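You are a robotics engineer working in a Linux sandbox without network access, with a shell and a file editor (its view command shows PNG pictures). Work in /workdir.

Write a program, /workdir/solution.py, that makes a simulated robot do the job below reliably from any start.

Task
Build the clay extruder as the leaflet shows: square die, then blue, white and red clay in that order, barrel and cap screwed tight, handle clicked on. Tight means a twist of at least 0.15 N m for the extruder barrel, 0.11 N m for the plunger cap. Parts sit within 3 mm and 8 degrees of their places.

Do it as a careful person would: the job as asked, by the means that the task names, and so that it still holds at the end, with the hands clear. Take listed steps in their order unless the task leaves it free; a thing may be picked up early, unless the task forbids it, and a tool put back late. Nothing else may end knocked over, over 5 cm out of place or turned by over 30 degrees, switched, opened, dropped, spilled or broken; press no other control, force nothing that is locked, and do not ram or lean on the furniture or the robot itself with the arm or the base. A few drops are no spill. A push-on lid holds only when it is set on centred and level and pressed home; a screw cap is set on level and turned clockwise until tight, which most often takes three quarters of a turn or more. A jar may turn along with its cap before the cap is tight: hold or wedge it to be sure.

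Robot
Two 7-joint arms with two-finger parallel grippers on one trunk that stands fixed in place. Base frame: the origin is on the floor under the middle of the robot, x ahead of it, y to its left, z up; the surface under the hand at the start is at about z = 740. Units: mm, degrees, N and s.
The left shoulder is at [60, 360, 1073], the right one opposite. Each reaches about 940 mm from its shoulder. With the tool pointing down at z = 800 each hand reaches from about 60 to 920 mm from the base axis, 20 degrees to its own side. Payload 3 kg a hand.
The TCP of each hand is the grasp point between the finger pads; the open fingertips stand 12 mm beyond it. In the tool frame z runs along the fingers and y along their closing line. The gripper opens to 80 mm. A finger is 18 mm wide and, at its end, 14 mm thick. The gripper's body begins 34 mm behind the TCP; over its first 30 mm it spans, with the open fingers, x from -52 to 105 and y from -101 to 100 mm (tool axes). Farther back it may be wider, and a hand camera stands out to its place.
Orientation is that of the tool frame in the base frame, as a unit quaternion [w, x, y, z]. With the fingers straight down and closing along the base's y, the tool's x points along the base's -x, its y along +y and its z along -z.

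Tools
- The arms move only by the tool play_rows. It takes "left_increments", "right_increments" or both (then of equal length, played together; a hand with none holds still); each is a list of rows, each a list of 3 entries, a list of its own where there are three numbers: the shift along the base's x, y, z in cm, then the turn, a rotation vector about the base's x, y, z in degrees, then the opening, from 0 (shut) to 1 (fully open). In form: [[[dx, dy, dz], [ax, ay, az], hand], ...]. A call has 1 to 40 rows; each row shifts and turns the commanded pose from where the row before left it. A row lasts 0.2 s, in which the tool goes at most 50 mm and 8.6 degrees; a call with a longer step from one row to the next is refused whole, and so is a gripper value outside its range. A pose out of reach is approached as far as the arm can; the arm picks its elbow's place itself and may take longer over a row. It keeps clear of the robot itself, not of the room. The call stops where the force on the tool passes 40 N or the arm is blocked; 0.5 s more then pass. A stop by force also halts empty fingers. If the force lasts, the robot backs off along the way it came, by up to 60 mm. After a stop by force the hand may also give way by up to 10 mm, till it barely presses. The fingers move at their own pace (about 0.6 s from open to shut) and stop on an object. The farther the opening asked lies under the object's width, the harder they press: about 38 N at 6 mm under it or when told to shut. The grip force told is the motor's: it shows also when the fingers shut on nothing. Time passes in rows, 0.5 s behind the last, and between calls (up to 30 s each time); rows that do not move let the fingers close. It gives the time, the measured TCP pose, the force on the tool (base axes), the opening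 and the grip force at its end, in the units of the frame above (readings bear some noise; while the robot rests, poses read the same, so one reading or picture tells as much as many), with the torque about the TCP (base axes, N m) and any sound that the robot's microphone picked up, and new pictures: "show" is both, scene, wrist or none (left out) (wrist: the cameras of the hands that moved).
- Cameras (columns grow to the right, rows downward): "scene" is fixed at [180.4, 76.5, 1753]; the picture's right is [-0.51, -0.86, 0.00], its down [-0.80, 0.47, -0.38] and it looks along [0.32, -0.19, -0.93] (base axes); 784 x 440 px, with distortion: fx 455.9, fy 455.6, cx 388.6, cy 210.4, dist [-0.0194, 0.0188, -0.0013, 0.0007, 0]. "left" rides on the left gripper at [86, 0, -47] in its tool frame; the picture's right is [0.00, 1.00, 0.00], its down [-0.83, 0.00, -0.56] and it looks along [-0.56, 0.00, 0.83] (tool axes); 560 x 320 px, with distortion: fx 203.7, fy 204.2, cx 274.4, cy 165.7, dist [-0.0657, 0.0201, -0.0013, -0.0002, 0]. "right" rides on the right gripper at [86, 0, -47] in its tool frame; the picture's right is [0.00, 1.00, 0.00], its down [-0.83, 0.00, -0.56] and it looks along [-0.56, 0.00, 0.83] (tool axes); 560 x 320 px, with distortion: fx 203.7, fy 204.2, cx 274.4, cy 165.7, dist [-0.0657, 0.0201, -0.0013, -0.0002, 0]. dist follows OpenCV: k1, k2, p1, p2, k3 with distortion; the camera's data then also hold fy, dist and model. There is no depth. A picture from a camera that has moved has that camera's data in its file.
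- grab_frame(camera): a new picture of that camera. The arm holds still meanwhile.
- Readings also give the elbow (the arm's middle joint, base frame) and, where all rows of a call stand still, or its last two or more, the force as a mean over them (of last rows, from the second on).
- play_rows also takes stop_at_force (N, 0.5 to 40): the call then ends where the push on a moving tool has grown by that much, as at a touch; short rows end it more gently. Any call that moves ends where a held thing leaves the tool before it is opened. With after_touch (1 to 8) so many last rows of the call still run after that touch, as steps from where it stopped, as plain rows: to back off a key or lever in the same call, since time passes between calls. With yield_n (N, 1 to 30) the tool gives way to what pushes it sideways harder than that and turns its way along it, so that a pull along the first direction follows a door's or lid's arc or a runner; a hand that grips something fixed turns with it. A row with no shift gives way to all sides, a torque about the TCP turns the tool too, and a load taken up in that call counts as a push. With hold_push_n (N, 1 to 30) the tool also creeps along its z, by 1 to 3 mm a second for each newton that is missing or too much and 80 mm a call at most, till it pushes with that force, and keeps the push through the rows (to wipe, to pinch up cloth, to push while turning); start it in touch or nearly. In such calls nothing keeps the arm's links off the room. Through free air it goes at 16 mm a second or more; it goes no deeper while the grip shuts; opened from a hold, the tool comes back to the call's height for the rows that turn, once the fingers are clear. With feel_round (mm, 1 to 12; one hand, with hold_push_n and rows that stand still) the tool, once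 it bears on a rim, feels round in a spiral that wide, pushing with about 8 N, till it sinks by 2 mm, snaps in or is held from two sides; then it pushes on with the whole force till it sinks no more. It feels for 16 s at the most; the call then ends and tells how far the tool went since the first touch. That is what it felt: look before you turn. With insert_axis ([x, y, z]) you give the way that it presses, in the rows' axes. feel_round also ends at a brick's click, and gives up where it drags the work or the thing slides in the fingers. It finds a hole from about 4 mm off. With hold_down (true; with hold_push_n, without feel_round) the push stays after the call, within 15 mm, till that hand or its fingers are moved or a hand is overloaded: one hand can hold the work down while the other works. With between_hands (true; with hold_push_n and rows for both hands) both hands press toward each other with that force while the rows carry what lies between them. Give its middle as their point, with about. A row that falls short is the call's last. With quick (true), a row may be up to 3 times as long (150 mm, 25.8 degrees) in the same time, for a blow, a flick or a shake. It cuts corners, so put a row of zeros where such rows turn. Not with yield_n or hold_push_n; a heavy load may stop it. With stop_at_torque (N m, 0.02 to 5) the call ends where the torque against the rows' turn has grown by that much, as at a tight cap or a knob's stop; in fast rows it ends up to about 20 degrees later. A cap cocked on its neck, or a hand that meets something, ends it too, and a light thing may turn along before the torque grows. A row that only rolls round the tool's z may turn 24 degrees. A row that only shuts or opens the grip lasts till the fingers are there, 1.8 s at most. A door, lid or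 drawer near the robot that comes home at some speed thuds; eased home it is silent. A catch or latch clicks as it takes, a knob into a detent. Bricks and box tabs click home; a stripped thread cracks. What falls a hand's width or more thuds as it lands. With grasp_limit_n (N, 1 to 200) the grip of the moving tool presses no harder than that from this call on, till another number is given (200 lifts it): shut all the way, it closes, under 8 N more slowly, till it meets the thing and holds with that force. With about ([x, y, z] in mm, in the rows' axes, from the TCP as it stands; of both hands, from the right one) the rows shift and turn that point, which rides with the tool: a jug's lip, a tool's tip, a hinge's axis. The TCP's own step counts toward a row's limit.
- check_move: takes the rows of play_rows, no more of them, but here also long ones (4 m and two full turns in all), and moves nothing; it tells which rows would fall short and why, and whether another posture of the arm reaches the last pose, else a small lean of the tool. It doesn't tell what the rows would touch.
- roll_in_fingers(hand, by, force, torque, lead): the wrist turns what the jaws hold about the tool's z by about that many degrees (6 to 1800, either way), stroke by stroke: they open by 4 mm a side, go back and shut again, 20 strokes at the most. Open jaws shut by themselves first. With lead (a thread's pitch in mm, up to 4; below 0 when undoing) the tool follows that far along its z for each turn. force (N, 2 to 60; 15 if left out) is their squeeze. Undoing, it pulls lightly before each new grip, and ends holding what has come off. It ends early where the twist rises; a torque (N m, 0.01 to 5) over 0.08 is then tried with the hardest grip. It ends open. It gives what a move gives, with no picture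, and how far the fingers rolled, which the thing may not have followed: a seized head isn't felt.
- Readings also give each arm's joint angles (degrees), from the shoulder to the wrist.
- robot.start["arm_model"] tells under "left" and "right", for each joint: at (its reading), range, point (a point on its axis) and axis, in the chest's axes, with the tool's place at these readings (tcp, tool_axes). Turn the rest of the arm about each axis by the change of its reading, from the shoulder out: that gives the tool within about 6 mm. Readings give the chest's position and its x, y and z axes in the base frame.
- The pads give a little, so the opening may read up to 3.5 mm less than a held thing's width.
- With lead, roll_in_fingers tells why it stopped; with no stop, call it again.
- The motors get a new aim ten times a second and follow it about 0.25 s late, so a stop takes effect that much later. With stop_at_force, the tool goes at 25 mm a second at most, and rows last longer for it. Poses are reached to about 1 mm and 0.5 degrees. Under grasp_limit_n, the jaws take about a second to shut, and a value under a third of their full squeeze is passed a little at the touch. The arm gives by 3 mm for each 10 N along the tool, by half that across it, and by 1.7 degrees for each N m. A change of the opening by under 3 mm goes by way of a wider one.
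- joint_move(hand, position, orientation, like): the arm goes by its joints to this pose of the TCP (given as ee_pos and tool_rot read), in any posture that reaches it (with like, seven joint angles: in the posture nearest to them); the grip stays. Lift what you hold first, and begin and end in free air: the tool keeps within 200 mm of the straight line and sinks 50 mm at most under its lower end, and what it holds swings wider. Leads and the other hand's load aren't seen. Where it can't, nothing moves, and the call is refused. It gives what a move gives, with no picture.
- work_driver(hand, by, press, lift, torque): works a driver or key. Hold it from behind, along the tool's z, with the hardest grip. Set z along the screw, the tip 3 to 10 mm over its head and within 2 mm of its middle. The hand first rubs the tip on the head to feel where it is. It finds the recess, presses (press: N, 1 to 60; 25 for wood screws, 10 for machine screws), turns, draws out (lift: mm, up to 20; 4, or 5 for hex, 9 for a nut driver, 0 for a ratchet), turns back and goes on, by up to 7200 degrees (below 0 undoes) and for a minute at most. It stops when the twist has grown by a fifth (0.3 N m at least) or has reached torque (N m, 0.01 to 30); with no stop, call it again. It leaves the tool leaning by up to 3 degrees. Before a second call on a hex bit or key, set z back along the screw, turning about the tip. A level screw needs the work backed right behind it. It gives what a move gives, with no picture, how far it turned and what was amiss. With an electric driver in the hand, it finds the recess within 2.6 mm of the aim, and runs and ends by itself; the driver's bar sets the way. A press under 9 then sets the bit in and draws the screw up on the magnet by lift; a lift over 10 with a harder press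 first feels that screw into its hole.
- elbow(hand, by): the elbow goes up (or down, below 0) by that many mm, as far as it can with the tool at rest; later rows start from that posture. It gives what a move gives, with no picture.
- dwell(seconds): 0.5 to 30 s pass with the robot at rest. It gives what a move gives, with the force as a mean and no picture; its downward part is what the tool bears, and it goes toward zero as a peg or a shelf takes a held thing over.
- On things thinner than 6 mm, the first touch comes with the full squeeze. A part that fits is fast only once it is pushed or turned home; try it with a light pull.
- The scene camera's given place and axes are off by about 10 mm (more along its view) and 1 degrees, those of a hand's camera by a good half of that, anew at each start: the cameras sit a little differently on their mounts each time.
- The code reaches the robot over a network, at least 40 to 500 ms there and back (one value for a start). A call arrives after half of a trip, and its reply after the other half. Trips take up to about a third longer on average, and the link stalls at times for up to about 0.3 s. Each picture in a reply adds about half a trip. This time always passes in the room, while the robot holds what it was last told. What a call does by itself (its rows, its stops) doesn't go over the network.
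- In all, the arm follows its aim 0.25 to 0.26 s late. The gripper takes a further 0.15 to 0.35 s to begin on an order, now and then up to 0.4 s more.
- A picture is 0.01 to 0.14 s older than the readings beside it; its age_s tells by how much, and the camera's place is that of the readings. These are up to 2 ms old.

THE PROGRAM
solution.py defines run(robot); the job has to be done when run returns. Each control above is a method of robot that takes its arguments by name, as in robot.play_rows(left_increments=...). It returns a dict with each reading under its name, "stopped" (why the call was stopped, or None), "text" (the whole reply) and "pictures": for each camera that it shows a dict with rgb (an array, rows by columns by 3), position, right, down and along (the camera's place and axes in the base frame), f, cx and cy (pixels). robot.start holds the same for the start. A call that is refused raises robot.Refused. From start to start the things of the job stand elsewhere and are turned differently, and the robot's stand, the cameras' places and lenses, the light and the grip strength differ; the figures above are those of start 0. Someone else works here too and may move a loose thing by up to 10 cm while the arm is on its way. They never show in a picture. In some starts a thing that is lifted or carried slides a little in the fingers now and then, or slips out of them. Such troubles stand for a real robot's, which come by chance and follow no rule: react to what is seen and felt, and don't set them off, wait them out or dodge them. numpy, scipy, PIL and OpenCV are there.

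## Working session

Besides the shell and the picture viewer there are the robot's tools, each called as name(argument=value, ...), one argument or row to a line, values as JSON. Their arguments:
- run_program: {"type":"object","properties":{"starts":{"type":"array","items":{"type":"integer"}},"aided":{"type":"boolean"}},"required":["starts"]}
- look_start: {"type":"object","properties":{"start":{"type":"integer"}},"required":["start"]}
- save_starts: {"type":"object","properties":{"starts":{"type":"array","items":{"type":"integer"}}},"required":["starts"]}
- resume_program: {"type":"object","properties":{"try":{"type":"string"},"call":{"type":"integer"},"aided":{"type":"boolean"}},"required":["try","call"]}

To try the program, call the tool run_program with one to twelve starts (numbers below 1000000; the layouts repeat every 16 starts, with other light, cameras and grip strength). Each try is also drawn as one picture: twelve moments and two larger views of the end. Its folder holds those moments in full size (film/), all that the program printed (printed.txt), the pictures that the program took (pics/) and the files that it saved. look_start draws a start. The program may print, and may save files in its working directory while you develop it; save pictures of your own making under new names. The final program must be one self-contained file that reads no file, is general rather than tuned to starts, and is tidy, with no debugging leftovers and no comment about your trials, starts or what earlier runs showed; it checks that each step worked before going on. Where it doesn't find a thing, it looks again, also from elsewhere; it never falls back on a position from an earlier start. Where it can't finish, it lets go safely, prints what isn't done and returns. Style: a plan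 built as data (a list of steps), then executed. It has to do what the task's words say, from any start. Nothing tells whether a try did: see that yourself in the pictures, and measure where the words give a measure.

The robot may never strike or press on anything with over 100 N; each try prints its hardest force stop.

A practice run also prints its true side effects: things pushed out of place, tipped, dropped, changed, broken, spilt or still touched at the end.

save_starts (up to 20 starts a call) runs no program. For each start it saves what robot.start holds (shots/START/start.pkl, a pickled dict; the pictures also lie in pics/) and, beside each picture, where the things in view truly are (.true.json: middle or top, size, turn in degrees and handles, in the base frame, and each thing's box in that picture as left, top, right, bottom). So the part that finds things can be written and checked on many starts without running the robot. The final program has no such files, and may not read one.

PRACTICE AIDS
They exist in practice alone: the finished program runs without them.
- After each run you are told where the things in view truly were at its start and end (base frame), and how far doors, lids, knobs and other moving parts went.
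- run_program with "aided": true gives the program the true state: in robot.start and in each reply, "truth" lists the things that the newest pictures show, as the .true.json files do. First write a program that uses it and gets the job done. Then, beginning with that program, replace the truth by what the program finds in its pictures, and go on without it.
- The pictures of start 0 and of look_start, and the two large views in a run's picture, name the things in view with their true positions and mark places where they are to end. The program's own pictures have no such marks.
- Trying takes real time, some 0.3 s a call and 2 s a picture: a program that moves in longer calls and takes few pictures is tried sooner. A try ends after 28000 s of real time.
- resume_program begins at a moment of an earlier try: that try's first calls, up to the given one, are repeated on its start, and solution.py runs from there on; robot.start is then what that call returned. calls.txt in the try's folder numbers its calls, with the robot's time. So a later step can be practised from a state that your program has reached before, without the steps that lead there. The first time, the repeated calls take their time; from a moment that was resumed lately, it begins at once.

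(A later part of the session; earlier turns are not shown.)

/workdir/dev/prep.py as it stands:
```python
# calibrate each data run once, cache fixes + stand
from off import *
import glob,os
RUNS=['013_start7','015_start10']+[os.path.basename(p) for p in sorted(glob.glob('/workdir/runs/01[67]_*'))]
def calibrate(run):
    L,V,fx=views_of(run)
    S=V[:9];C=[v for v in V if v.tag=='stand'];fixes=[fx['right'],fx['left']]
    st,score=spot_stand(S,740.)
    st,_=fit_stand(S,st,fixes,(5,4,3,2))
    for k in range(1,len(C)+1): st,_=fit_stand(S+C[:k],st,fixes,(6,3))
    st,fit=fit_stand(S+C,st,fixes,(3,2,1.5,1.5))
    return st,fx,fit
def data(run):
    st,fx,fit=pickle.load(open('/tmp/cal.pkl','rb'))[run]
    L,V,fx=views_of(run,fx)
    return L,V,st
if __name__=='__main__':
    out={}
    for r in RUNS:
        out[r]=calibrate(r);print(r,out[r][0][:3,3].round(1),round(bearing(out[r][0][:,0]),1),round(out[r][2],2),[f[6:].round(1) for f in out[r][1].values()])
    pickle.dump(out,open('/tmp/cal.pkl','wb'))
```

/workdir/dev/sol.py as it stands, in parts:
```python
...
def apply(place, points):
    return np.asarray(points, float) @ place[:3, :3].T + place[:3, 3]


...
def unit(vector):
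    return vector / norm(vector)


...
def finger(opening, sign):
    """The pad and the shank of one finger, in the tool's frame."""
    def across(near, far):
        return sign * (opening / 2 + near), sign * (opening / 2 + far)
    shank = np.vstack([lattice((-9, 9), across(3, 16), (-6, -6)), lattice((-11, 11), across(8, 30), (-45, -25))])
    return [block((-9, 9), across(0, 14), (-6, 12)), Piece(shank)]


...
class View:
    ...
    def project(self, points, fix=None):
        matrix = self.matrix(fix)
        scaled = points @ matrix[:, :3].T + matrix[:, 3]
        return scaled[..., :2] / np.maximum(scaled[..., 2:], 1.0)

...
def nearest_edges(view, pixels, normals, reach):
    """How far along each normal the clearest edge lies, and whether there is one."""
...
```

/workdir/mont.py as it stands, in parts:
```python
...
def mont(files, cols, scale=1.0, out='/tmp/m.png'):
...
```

View /tmp/m.png

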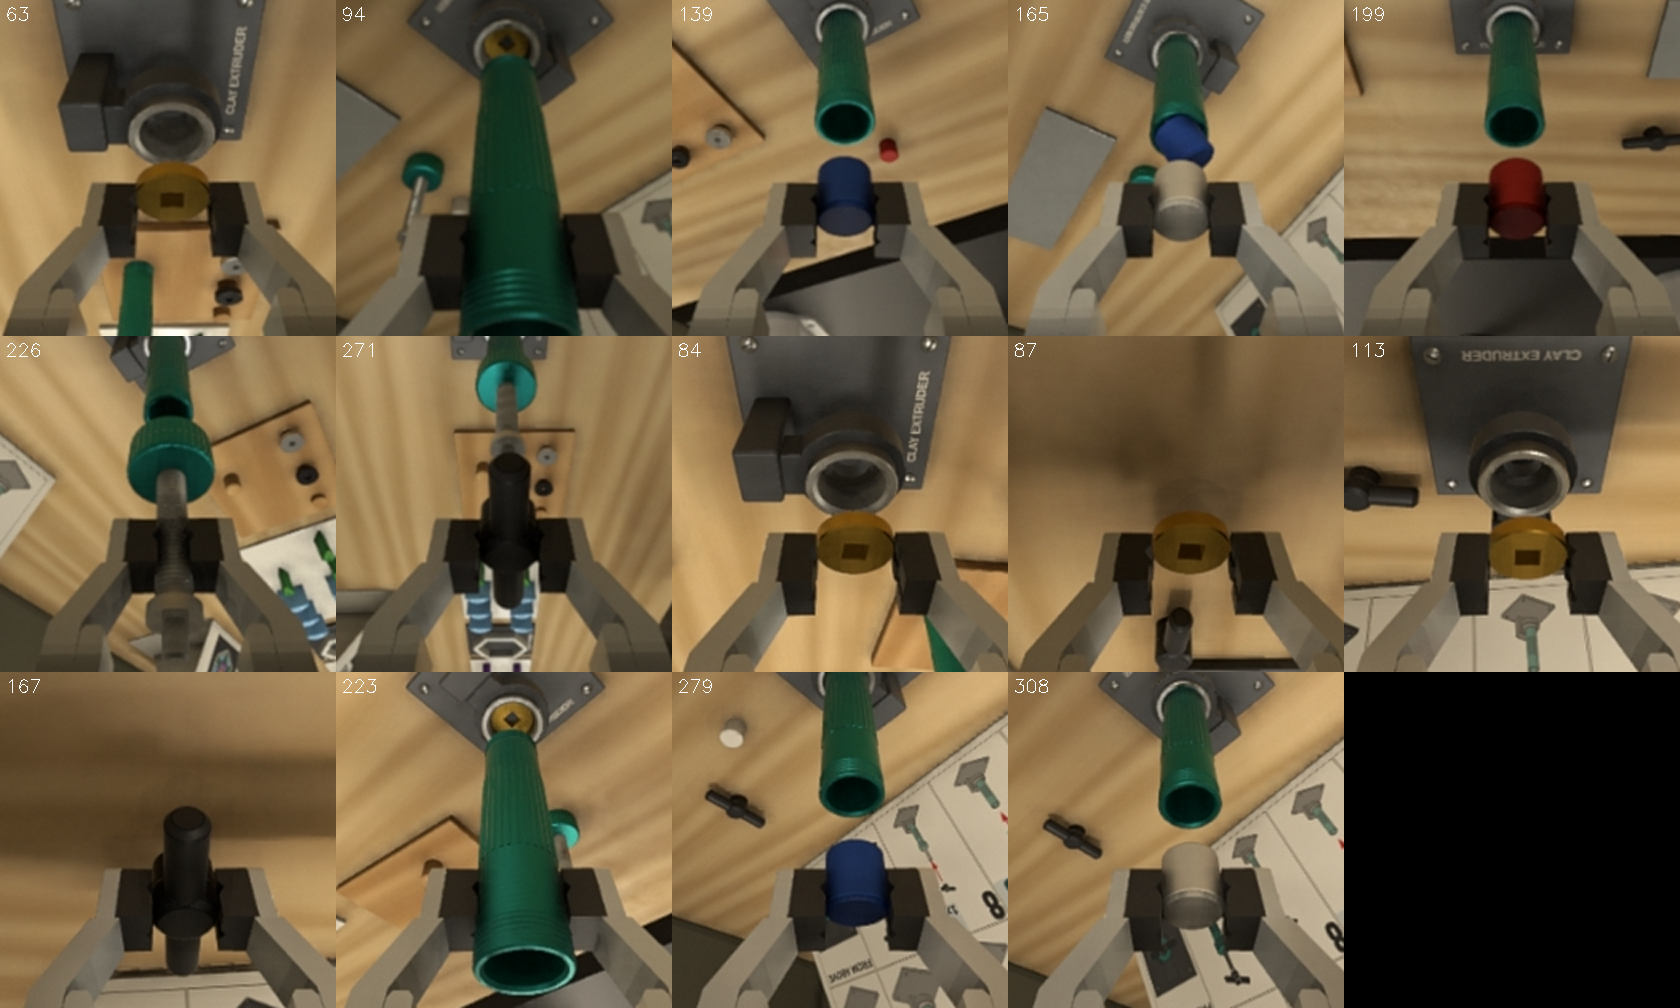

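```bash
cd /workdir/dev; cat > t15.py <<'E'
from prep import *
ims=[]
for r in RUNS[2:8]:
    L,V,st=data(r)
    for side in('right','left'):
        vs=[v for v in V if v.side==side];v=vs[0]
        med=np.median([u.rgb for u in vs],0);s=6
        im=cv2.resize(med[...,::-1].astype('u1'),None,fx=s,fy=s,interpolation=cv2.INTER_CUBIC)
        im=(255*(im/255.)**.6).astype('u1');two=[]
        for sg in(-1,1):
            c=(v.project(apply(v.tool,finger(v.width,sg)[0].corners))+.5)*s-.5
            for i in range(8):
                for j in (1,2,4):
                    if i&j==0: cv2.line(im,tuple(c[i].round().astype(int)),tuple(c[i|j].round().astype(int)),(255,0,255))
            two.append(cv2.getRectSubPix(im,(400,400),tuple(c.mean(0))))
        if len(ims)<12: ims+=two
mont(ims,4,1)
E
python t15.py
```

```text
(no output)
```

View /tmp/m.png

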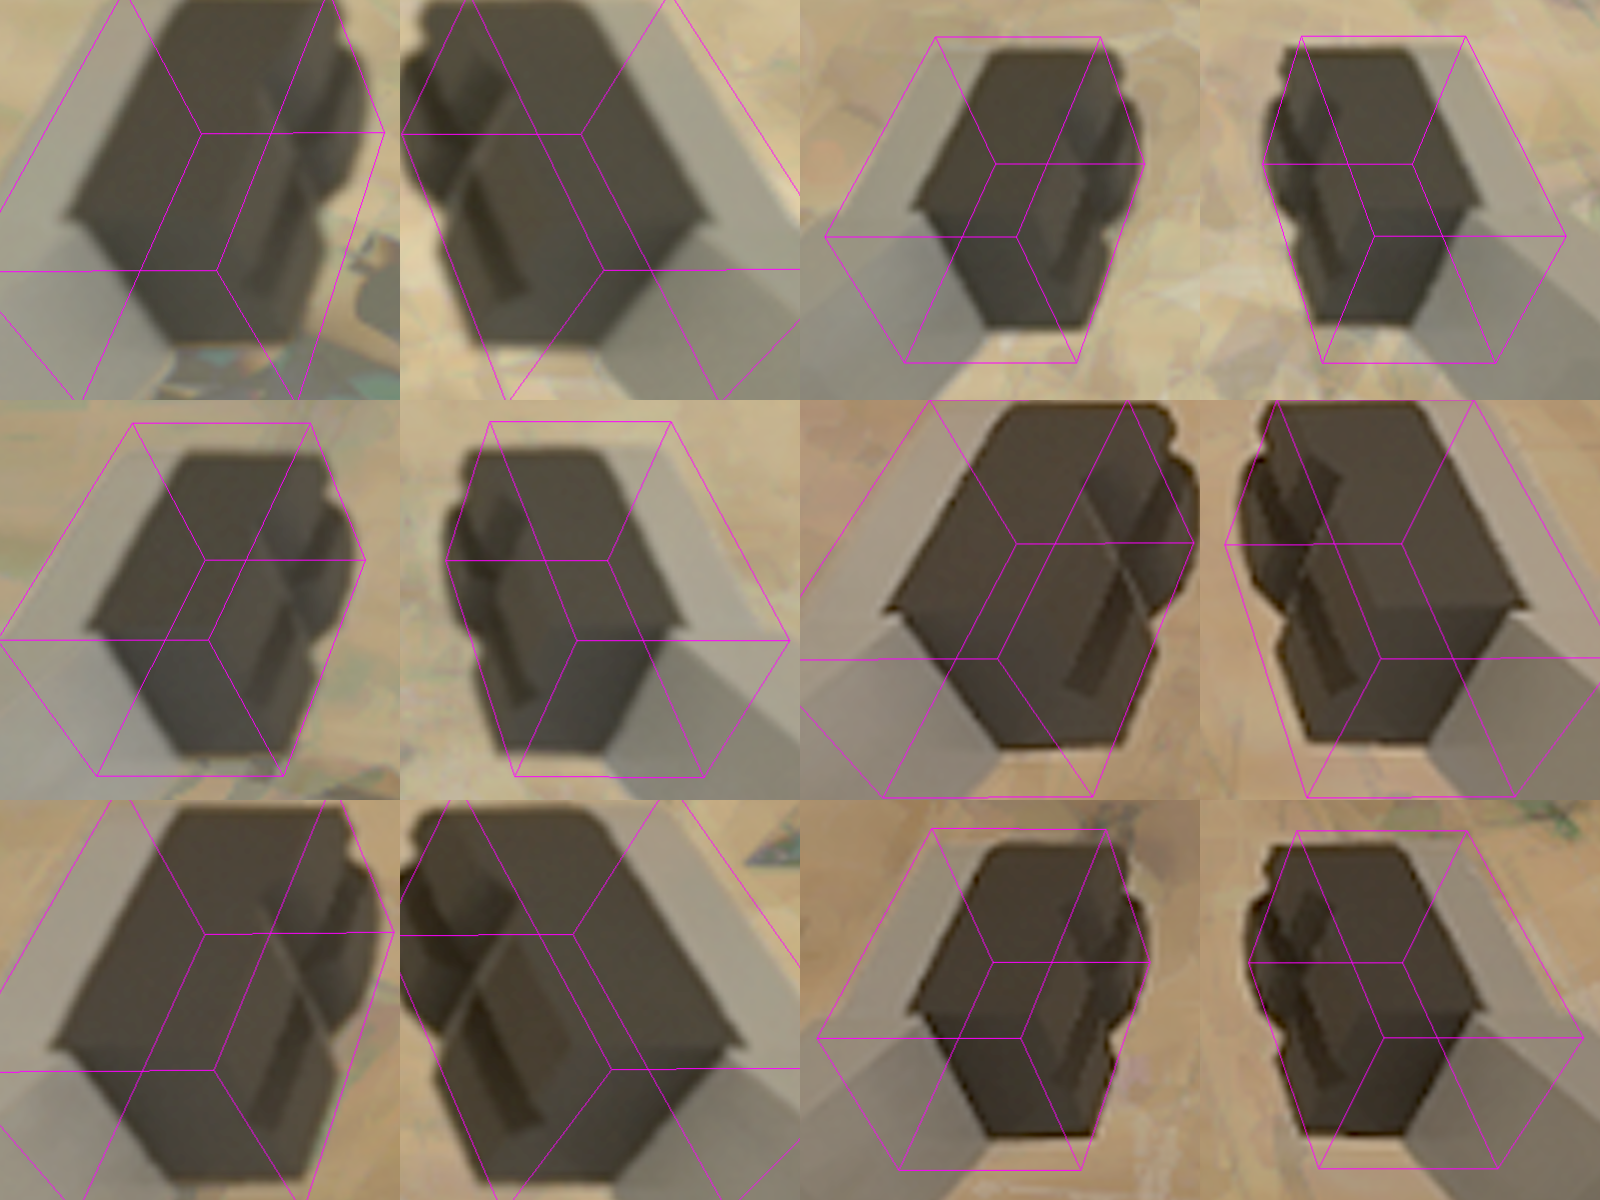

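```bash
cd /workdir/dev; cat > t16.py <<'E'
from prep import *
# measure pad edges in tool frame under each BA fix
def lines(w,sg,g):
    xh,z0,z1,y1,y2=g;t=np.linspace(0,1,12)[:,None];y=lambda d:sg*(w/2+d)
    seg=lambda a,b:np.array(a)*(1-t)+np.array(b)*t
    return [seg((xh,y(2.5),z1),(xh,y(6),z1)),seg((xh,y(y1),8),(xh,y(y1),-2)),seg((6,y(y2),z0),(-6,y(y2),z0)),seg((-xh,y(2.5),z0),(-xh,y(6),z0))]
G=(8.7,-4.3,11,8,7.3);R=[]
for r in RUNS:
    L,V,st=data(r)
    for side in('right','left'):
        vs=[v for v in V if v.side==side];o=[]
        for sg in(-1,1):
            for k,P in enumerate(lines(80,sg,G)):
                offs=[]
                for v in vs[:8]:
                    px=v.project(apply(v.tool,P));d=unit(px[-1]-px[0]);n=np.array([d[1],-d[0]])
                    n*=np.sign(n[1]) if k in(0,3) else np.sign(n[0])
                    offs.append(nearest_edges(v,px,np.tile(n,(12,1)),5)[0])
                o.append(np.median(offs)*90/v.focal[0])
        R.append(o);print(r,side[0],round(v.focal[0]),np.round(o,1))
R=np.array(R);print(R.mean(0).round(2),R.std(0).round(2))
E
python t16.py
```

```text
013_start7 r 204 [ 0.4 -1.  -0.9 -0.2  0.4  0.1 -0.  -0.1]
013_start7 l 204 [ 0.6  0.4  0.4  0.2  0.5  1.1  0.9 -0.3]
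015_start10 r 204 [-0.5 -1.   0.1 -0.9 -0.5  1.6  0.6 -0.8]
015_start10 l 204 [-0.1 -0.   0.6 -0.6 -0.2  1.3  0.4 -0.9]
016_start17 r 204 [-0.4 -1.2 -0.4 -0.9 -0.4  0.5 -0.1 -0.7]
016_start17 l 204 [ 0.3 -0.2 -0.  -0.1  0.5  0.9  0.7 -0.1]
016_start18 r 204 [ 0.2 -0.7 -0.6 -0.4  0.1  0.3  0.1 -0.3]
016_start18 l 204 [-0.2 -0.4  0.5 -0.6 -0.4  1.4  0.5 -0.8]
016_start19 r 204 [ 0.6 -0.5 -1.   0.4  0.5  0.7  1.1  0.6]
016_start19 l 204 [ 0.4 -0.9 -0.5 -0.1  0.4  0.6  0.4  0.1]
016_start22 r 204 [-0.1 -1.3 -0.4 -0.6 -0.   0.9  0.3 -0.4]
016_start22 l 204 [-0.  -0.5 -0.1 -0.2 -0.   1.8  1.1 -0.4]
016_start25 r 204 [ 0.8 -1.1 -0.9  0.3  0.7  0.5  0.8  0.4]
016_start25 l 204 [ 0.7 -0.7 -0.8  0.4  0.8  0.9  1.2  0.5]
016_start27 r 204 [ 0.4  0.6  0.9 -0.3  0.3  1.4  1.3 -0.1]
016_start27 l 204 [-0.   0.   0.6 -0.2  0.1  1.   0.2 -0.5]
016_start28 r 204 [ 0.4 -0.4 -0.5 -0.   0.3  0.7  0.6 -1.8]
016_start28 l 204 [ 0.4 -0.5 -0.6  0.3  0.6  1.   0.9 -0. ]
016_start31 r 204 [ 0.5 -1.6 -1.4  0.1  0.5  0.3  0.5  0.4]
016_start31 l 204 [ 0.2 -0.3 -0.4  0.4  0.2  1.9  1.7 -0. ]
017_start17 r 204 [-0.3 -1.7 -0.4 -1.  -0.2  0.  -0.9 -0.8]
017_start17 l 204 [ 0.2 -0.4 -0.1 -0.2  0.4  0.7  0.2 -0.1]
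017_start19 r 204 [-0.5 -1.5 -0.1 -1.  -0.4  0.7 -0.4 -0.8]
017_start19 l 204 [-0.1 -0.8  0.2 -0.7 -0.2  0.6 -0.3 -0.7]
017_start23 r 204 [ 0.7 -1.8 -0.9  0.4  0.6  0.1  0.5  0.6]
017_start23 l 204 [ 0.3 -0.7 -0.5 -0.1  0.2  0.9  0.5 -0.2]
017_start25 r 204 [ 0.1 -1.  -0.6 -0.4  0.2  0.7  0.2 -0.2]
017_start25 l 204 [ 0.4 -0.5 -0.1 -0.4  0.5  0.3 -0.  -0.1]
[ 0.19 -0.7  -0.29 -0.23  0.2   0.82  0.46 -0.28] [0.36 0.57 0.54 0.44 0.37 0.5  0.56 0.52]
```

```bash
cd /workdir && wc -l src/*.py && cat dev/build.sh && ls runs | tail -8
```

```text
  143 src/a_geometry.py
   83 src/b_things.py
  231 src/c_sight.py
  162 src/d_find.py
  257 src/e_motion.py
  193 src/f_cell.py
  169 src/g_handle.py
  153 src/h_steps.py
   53 src/z_run.py
 1444 total
#!/bin/sh
cd /workdir; cat src/[a-z]_*.py > /tmp/all.py
(cat /tmp/all.py; echo; echo 'def debug(*a): print("##",*a)') > dev/sol.py
if [ "$1" = final ]; then grep -v '^ *debug(' /tmp/all.py > solution.py; elif [ -n "$1" ]; then cat /tmp/all.py dev/wrap.py $2 $3 > solution.py; fi
016_start28
016_start31
017_start17
017_start19
017_start23
017_start25
018_start32
018_start47
```

```bash
cd /workdir && cat src/a_geometry.py src/b_things.py
```

```text
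"""Builds the clay extruder: square die, barrel, blue, white and red clay, cap, handle.

Lengths are in mm, angles in degrees. A pose is a 4 x 4 matrix; a part's own frame has its
origin in the middle of its foot and z along its axis.
"""
from contextlib import suppress
from dataclasses import dataclass
from itertools import product

import cv2
import numpy as np
from numpy.linalg import inv, norm
from scipy.optimize import least_squares
from scipy.spatial import ConvexHull, cKDTree
from scipy.spatial.transform import Rotation

# ---------------------------------------------------------------------------- geometry

X, Y, Z = np.eye(3)
DOWN = np.diag([-1.0, 1.0, -1.0, 1.0])


class Failed(Exception):
    """A step did not work and may be tried again."""


class NoWay(Failed):
    """No free way leads to a pose; nothing has moved."""


def pose(shift=(0, 0, 0), turn=(0, 0, 0)):
    result = np.eye(4)
    result[:3, :3] = cv2.Rodrigues(np.radians(np.asarray(turn, float)))[0]
    result[:3, 3] = shift
    return result


def spin(angle):
    return pose(turn=angle * Z)


def raised(place, height):
    return pose(height * Z) @ place


def facing(yaw, pitch=0):
    """The tool pointing down, its camera on the side of -x at yaw 0, and pitched camera down."""
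    return spin(yaw) @ pose(turn=-pitch * Y) @ DOWN


def apply(place, points):
    return np.asarray(points, float) @ place[:3, :3].T + place[:3, 3]


def nudged(place, shift=(0, 0, 0), turn=(0, 0, 0), pivot=(0, 0, 0)):
    """The pose turned about one of its own points and shifted, both in the outer axes."""
    middle = apply(place, pivot)
    return pose(middle + shift, turn) @ pose(-middle) @ place


def turn_between(start, end):
    return Rotation.from_matrix(end[:3, :3] @ start[:3, :3].T).as_rotvec(degrees=True)


def swing(start, end):
    """The shortest turn that takes one unit vector to another."""
    axis = np.cross(start, end)
    return axis / max(norm(axis), 1e-9) * np.degrees(np.arctan2(norm(axis), start @ end))


def tilt(place):
    return np.degrees(np.arccos(np.clip(place[2, 2], -1, 1)))


def unit(vector):
    return vector / norm(vector)


def bearing(vector):
    return np.degrees(np.arctan2(vector[1], vector[0]))


def wrapped(angle, period=360):
    return (angle + period / 2) % period - period / 2


def ramp(value, zero, one):
    return np.clip((value - zero) / (one - zero), 0, 1)


def circle(radius, height, count=48):
    angles = np.arange(count) * 2 * np.pi / count
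    return np.c_[radius * np.cos(angles), radius * np.sin(angles), np.full(count, float(height))]


def lattice(xs, ys, zs, pitch=1e9):
    """Points on a box's faces, at most a pitch apart."""
    axes = [np.linspace(a, b, int(np.ceil(abs(b - a) / pitch)) + 1) for a, b in (xs, ys, zs)]
    points = np.array(list(product(*axes)))
    return points[((points == points.min(0)) | (points == points.max(0))).any(1)]


class Piece:
    """A convex piece of a thing. A flat one is a mere mark: it has edges and hides nothing."""

    def __init__(self, corners, colour=None):
        self.corners, self.colour = corners, colour
        self.flat = np.linalg.matrix_rank(corners - corners[0], 1e-6) < 3
        if not self.flat:
            self.planes = np.unique(ConvexHull(corners).equations.round(6), axis=0)

    def holds(self, points):
        return (points @ self.planes[:, :3].T + self.planes[:, 3] <= 0).all(-1)

    def cuts(self, eye, points, margin=0.0, until=1.0):
        """Which of the lines of sight from the eye to the points pass through the piece."""
        rate = (points - eye) @ self.planes[:, :3].T
        reached = (margin - self.planes[:, :3] @ eye - self.planes[:, 3]) / np.where(rate == 0, 1e-9, rate)
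        enters = np.where(rate < 0, reached, 0).max(1)
        return enters < np.minimum(np.where(rate >= 0, reached, np.inf).min(1), until)


def cylinder(radius, foot, top, colour=None, bevel=0.0, place=np.eye(4)):
    rings = [(radius - bevel, foot), (radius, foot + bevel), (radius, top - bevel), (radius - bevel, top)]
    return Piece(apply(place, np.vstack([circle(*ring) for ring in sorted(set(rings))])), colour)


def block(xs, ys, zs, colour=None):
    return Piece(lattice(xs, ys, zs), colour)


def disc(radius, height, colour=None):
    return Piece(circle(radius, height), colour)


def finger(opening, sign):
    """The pad and the shank of one finger, in the tool's frame."""
    def across(near, far):
        return sign * (opening / 2 + near), sign * (opening / 2 + far)
    shank = np.vstack([lattice((-9, 9), across(3, 16), (-6, -6)), lattice((-11, 11), across(8, 30), (-45, -25))])
    return [block((-9, 9), across(0, 14), (-6, 12)), Piece(shank)]


# ---------------------------------------------------------------------------- the things

LYING = pose(turn=90 * Y)


YAW_STEP = 15
YAWS = np.arange(0, 360, YAW_STEP)


@dataclass(frozen=True, eq=False)
class Grip:
    """A way to hold a part. The hand may turn to the rolls about the z of the pads' frame, and pitch."""
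    pads: np.ndarray       # the frame of the pads' middle in the part's
    width: float
    rolls: tuple = tuple(YAWS)
    max_pitch: float = 45
    cost: float = 0

    def tool(self, roll, pitch):
        return self.pads @ facing(roll, pitch) @ pose(-3 * Z)


@dataclass(frozen=True, eq=False)
class Part:
    name: str
    length: float
    pieces: list
    stances: list          # how it may rest: (pose over the table, yaw after which it repeats)
    grips: list
    period: float = 0      # yaw after which it looks the same; 0 for a round part
    two_ended: bool = False
    squeeze: float = 200

    @property
    def solid(self):
        return [piece for piece in self.pieces if not piece.flat]

    @property
    def corners(self):
        return np.vstack([piece.corners for piece in self.solid])

    @property
    def middle(self):
        return self.length / 2 * Z


def slug(colour):
    as_it_lies = Grip(pose((-3, 0, 10), -90 * Y), 19.5, (0, 90, 180, 270), 30)
    return Part(colour + ' clay', 20, [cylinder(9.4, 0, 19.7, colour, 1.4), disc(9.45, 1.4), disc(9.45, 18.3)],
                [(pose(), 0), (pose(6 * Z), 0), (pose((-10, 0, 9.5)) @ LYING, 180)],
                [Grip(pose(18 * Z), 19), as_it_lies], two_ended=True, squeeze=25)


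DIE = Part('square die', 6,
           [cylinder(12.4, 0, 5.6, 'brass', 0.2), disc(12.3, 5.6), block((-3.7, 3.7), (-3.7, 3.7), (5.6, 5.6))],
           [(pose(18 * Z), 0), (pose(), 0)], [Grip(pose(11 * Z), 25, max_pitch=30)], period=90, two_ended=True)
BARREL = Part('barrel', 105, [cylinder(12.8, 0, 104.7, 'green', 0.5)],
              [(pose(10 * Z), 0), (pose((-52, 0, 13)) @ LYING, 180)], [Grip(pose(87 * Z), 26, max_pitch=60)])
BLUE, WHITE, RED = slug('blue'), slug('white'), slug('red')
CAP = Part('cap', 83, [cylinder(17.9, 0, 18.6, 'teal', 1), cylinder(5.4, 18.6, 69.6, 'steel'),
                       cylinder(7.8, 69.6, 73.8, 'steel'), cylinder(3.4, 73.8, 82, 'steel')],
           [(pose(), 0), (pose((-10, 0, 19), 99 * Y), 360)], [Grip(pose(54 * Z), 10.5, max_pitch=60)])
HANDLE = Part('handle', 20,
              [cylinder(9.7, 0, 19.2, 'black', 1), cylinder(5.6, -34.6, 34.6, 'black', 2, pose(13.6 * Z) @ LYING)],
              [(pose(), 180)],
              [Grip(pose(15 * Z), 20, (0, 180), 15), Grip(pose(15 * Z), 20, (15, 165, 195, 345), 15, cost=2),
               Grip(pose(17 * Z), 70, (90, 270), cost=2.5)], period=180)
PARTS = [DIE, BARREL, BLUE, WHITE, RED, CAP, HANDLE]

# The stand's frame lies on the table under its cup, with x toward the post.
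PLATE = block((-44.6, 54.6), (-49.6, 49.6), (1, 6.4), 'dark')
RIM_HEIGHT = 56.0
RIM = [disc(17.45, RIM_HEIGHT), disc(14.84, RIM_HEIGHT)]
STAND_BODY = [cylinder(22, 33, 47), cylinder(17.4, 47, RIM_HEIGHT - 0.2), block((22, 46), (-13, 13), (6, 53))]

TILE = [block((-37.5, 37.5), (-95, 95), (0, 6))]
BOARD_PEGS = {DIE: np.array([-40, 57, 18]), BARREL: np.array([40, -30, 10])}
BOARD = [block((-75, 75), (-85, 85), (0, 10)), cylinder(10, 10, 30, place=pose((40, -30, 0))),
         *[cylinder(radius, 10, top, place=pose((-40, y, 0))) for y, radius, top in ((57, 6, 18), (0, 13, 24), (-57, 13, 24))]]
LEAFLET = [Piece(np.array([(0.58 * up, side, up) for up in (1.0, 265.0) for side in (-210, 210)]))]
GROUNDS = np.array([0, 6, 10, 18])  # heights of the table, the tile or plate, the board and its pegs
```

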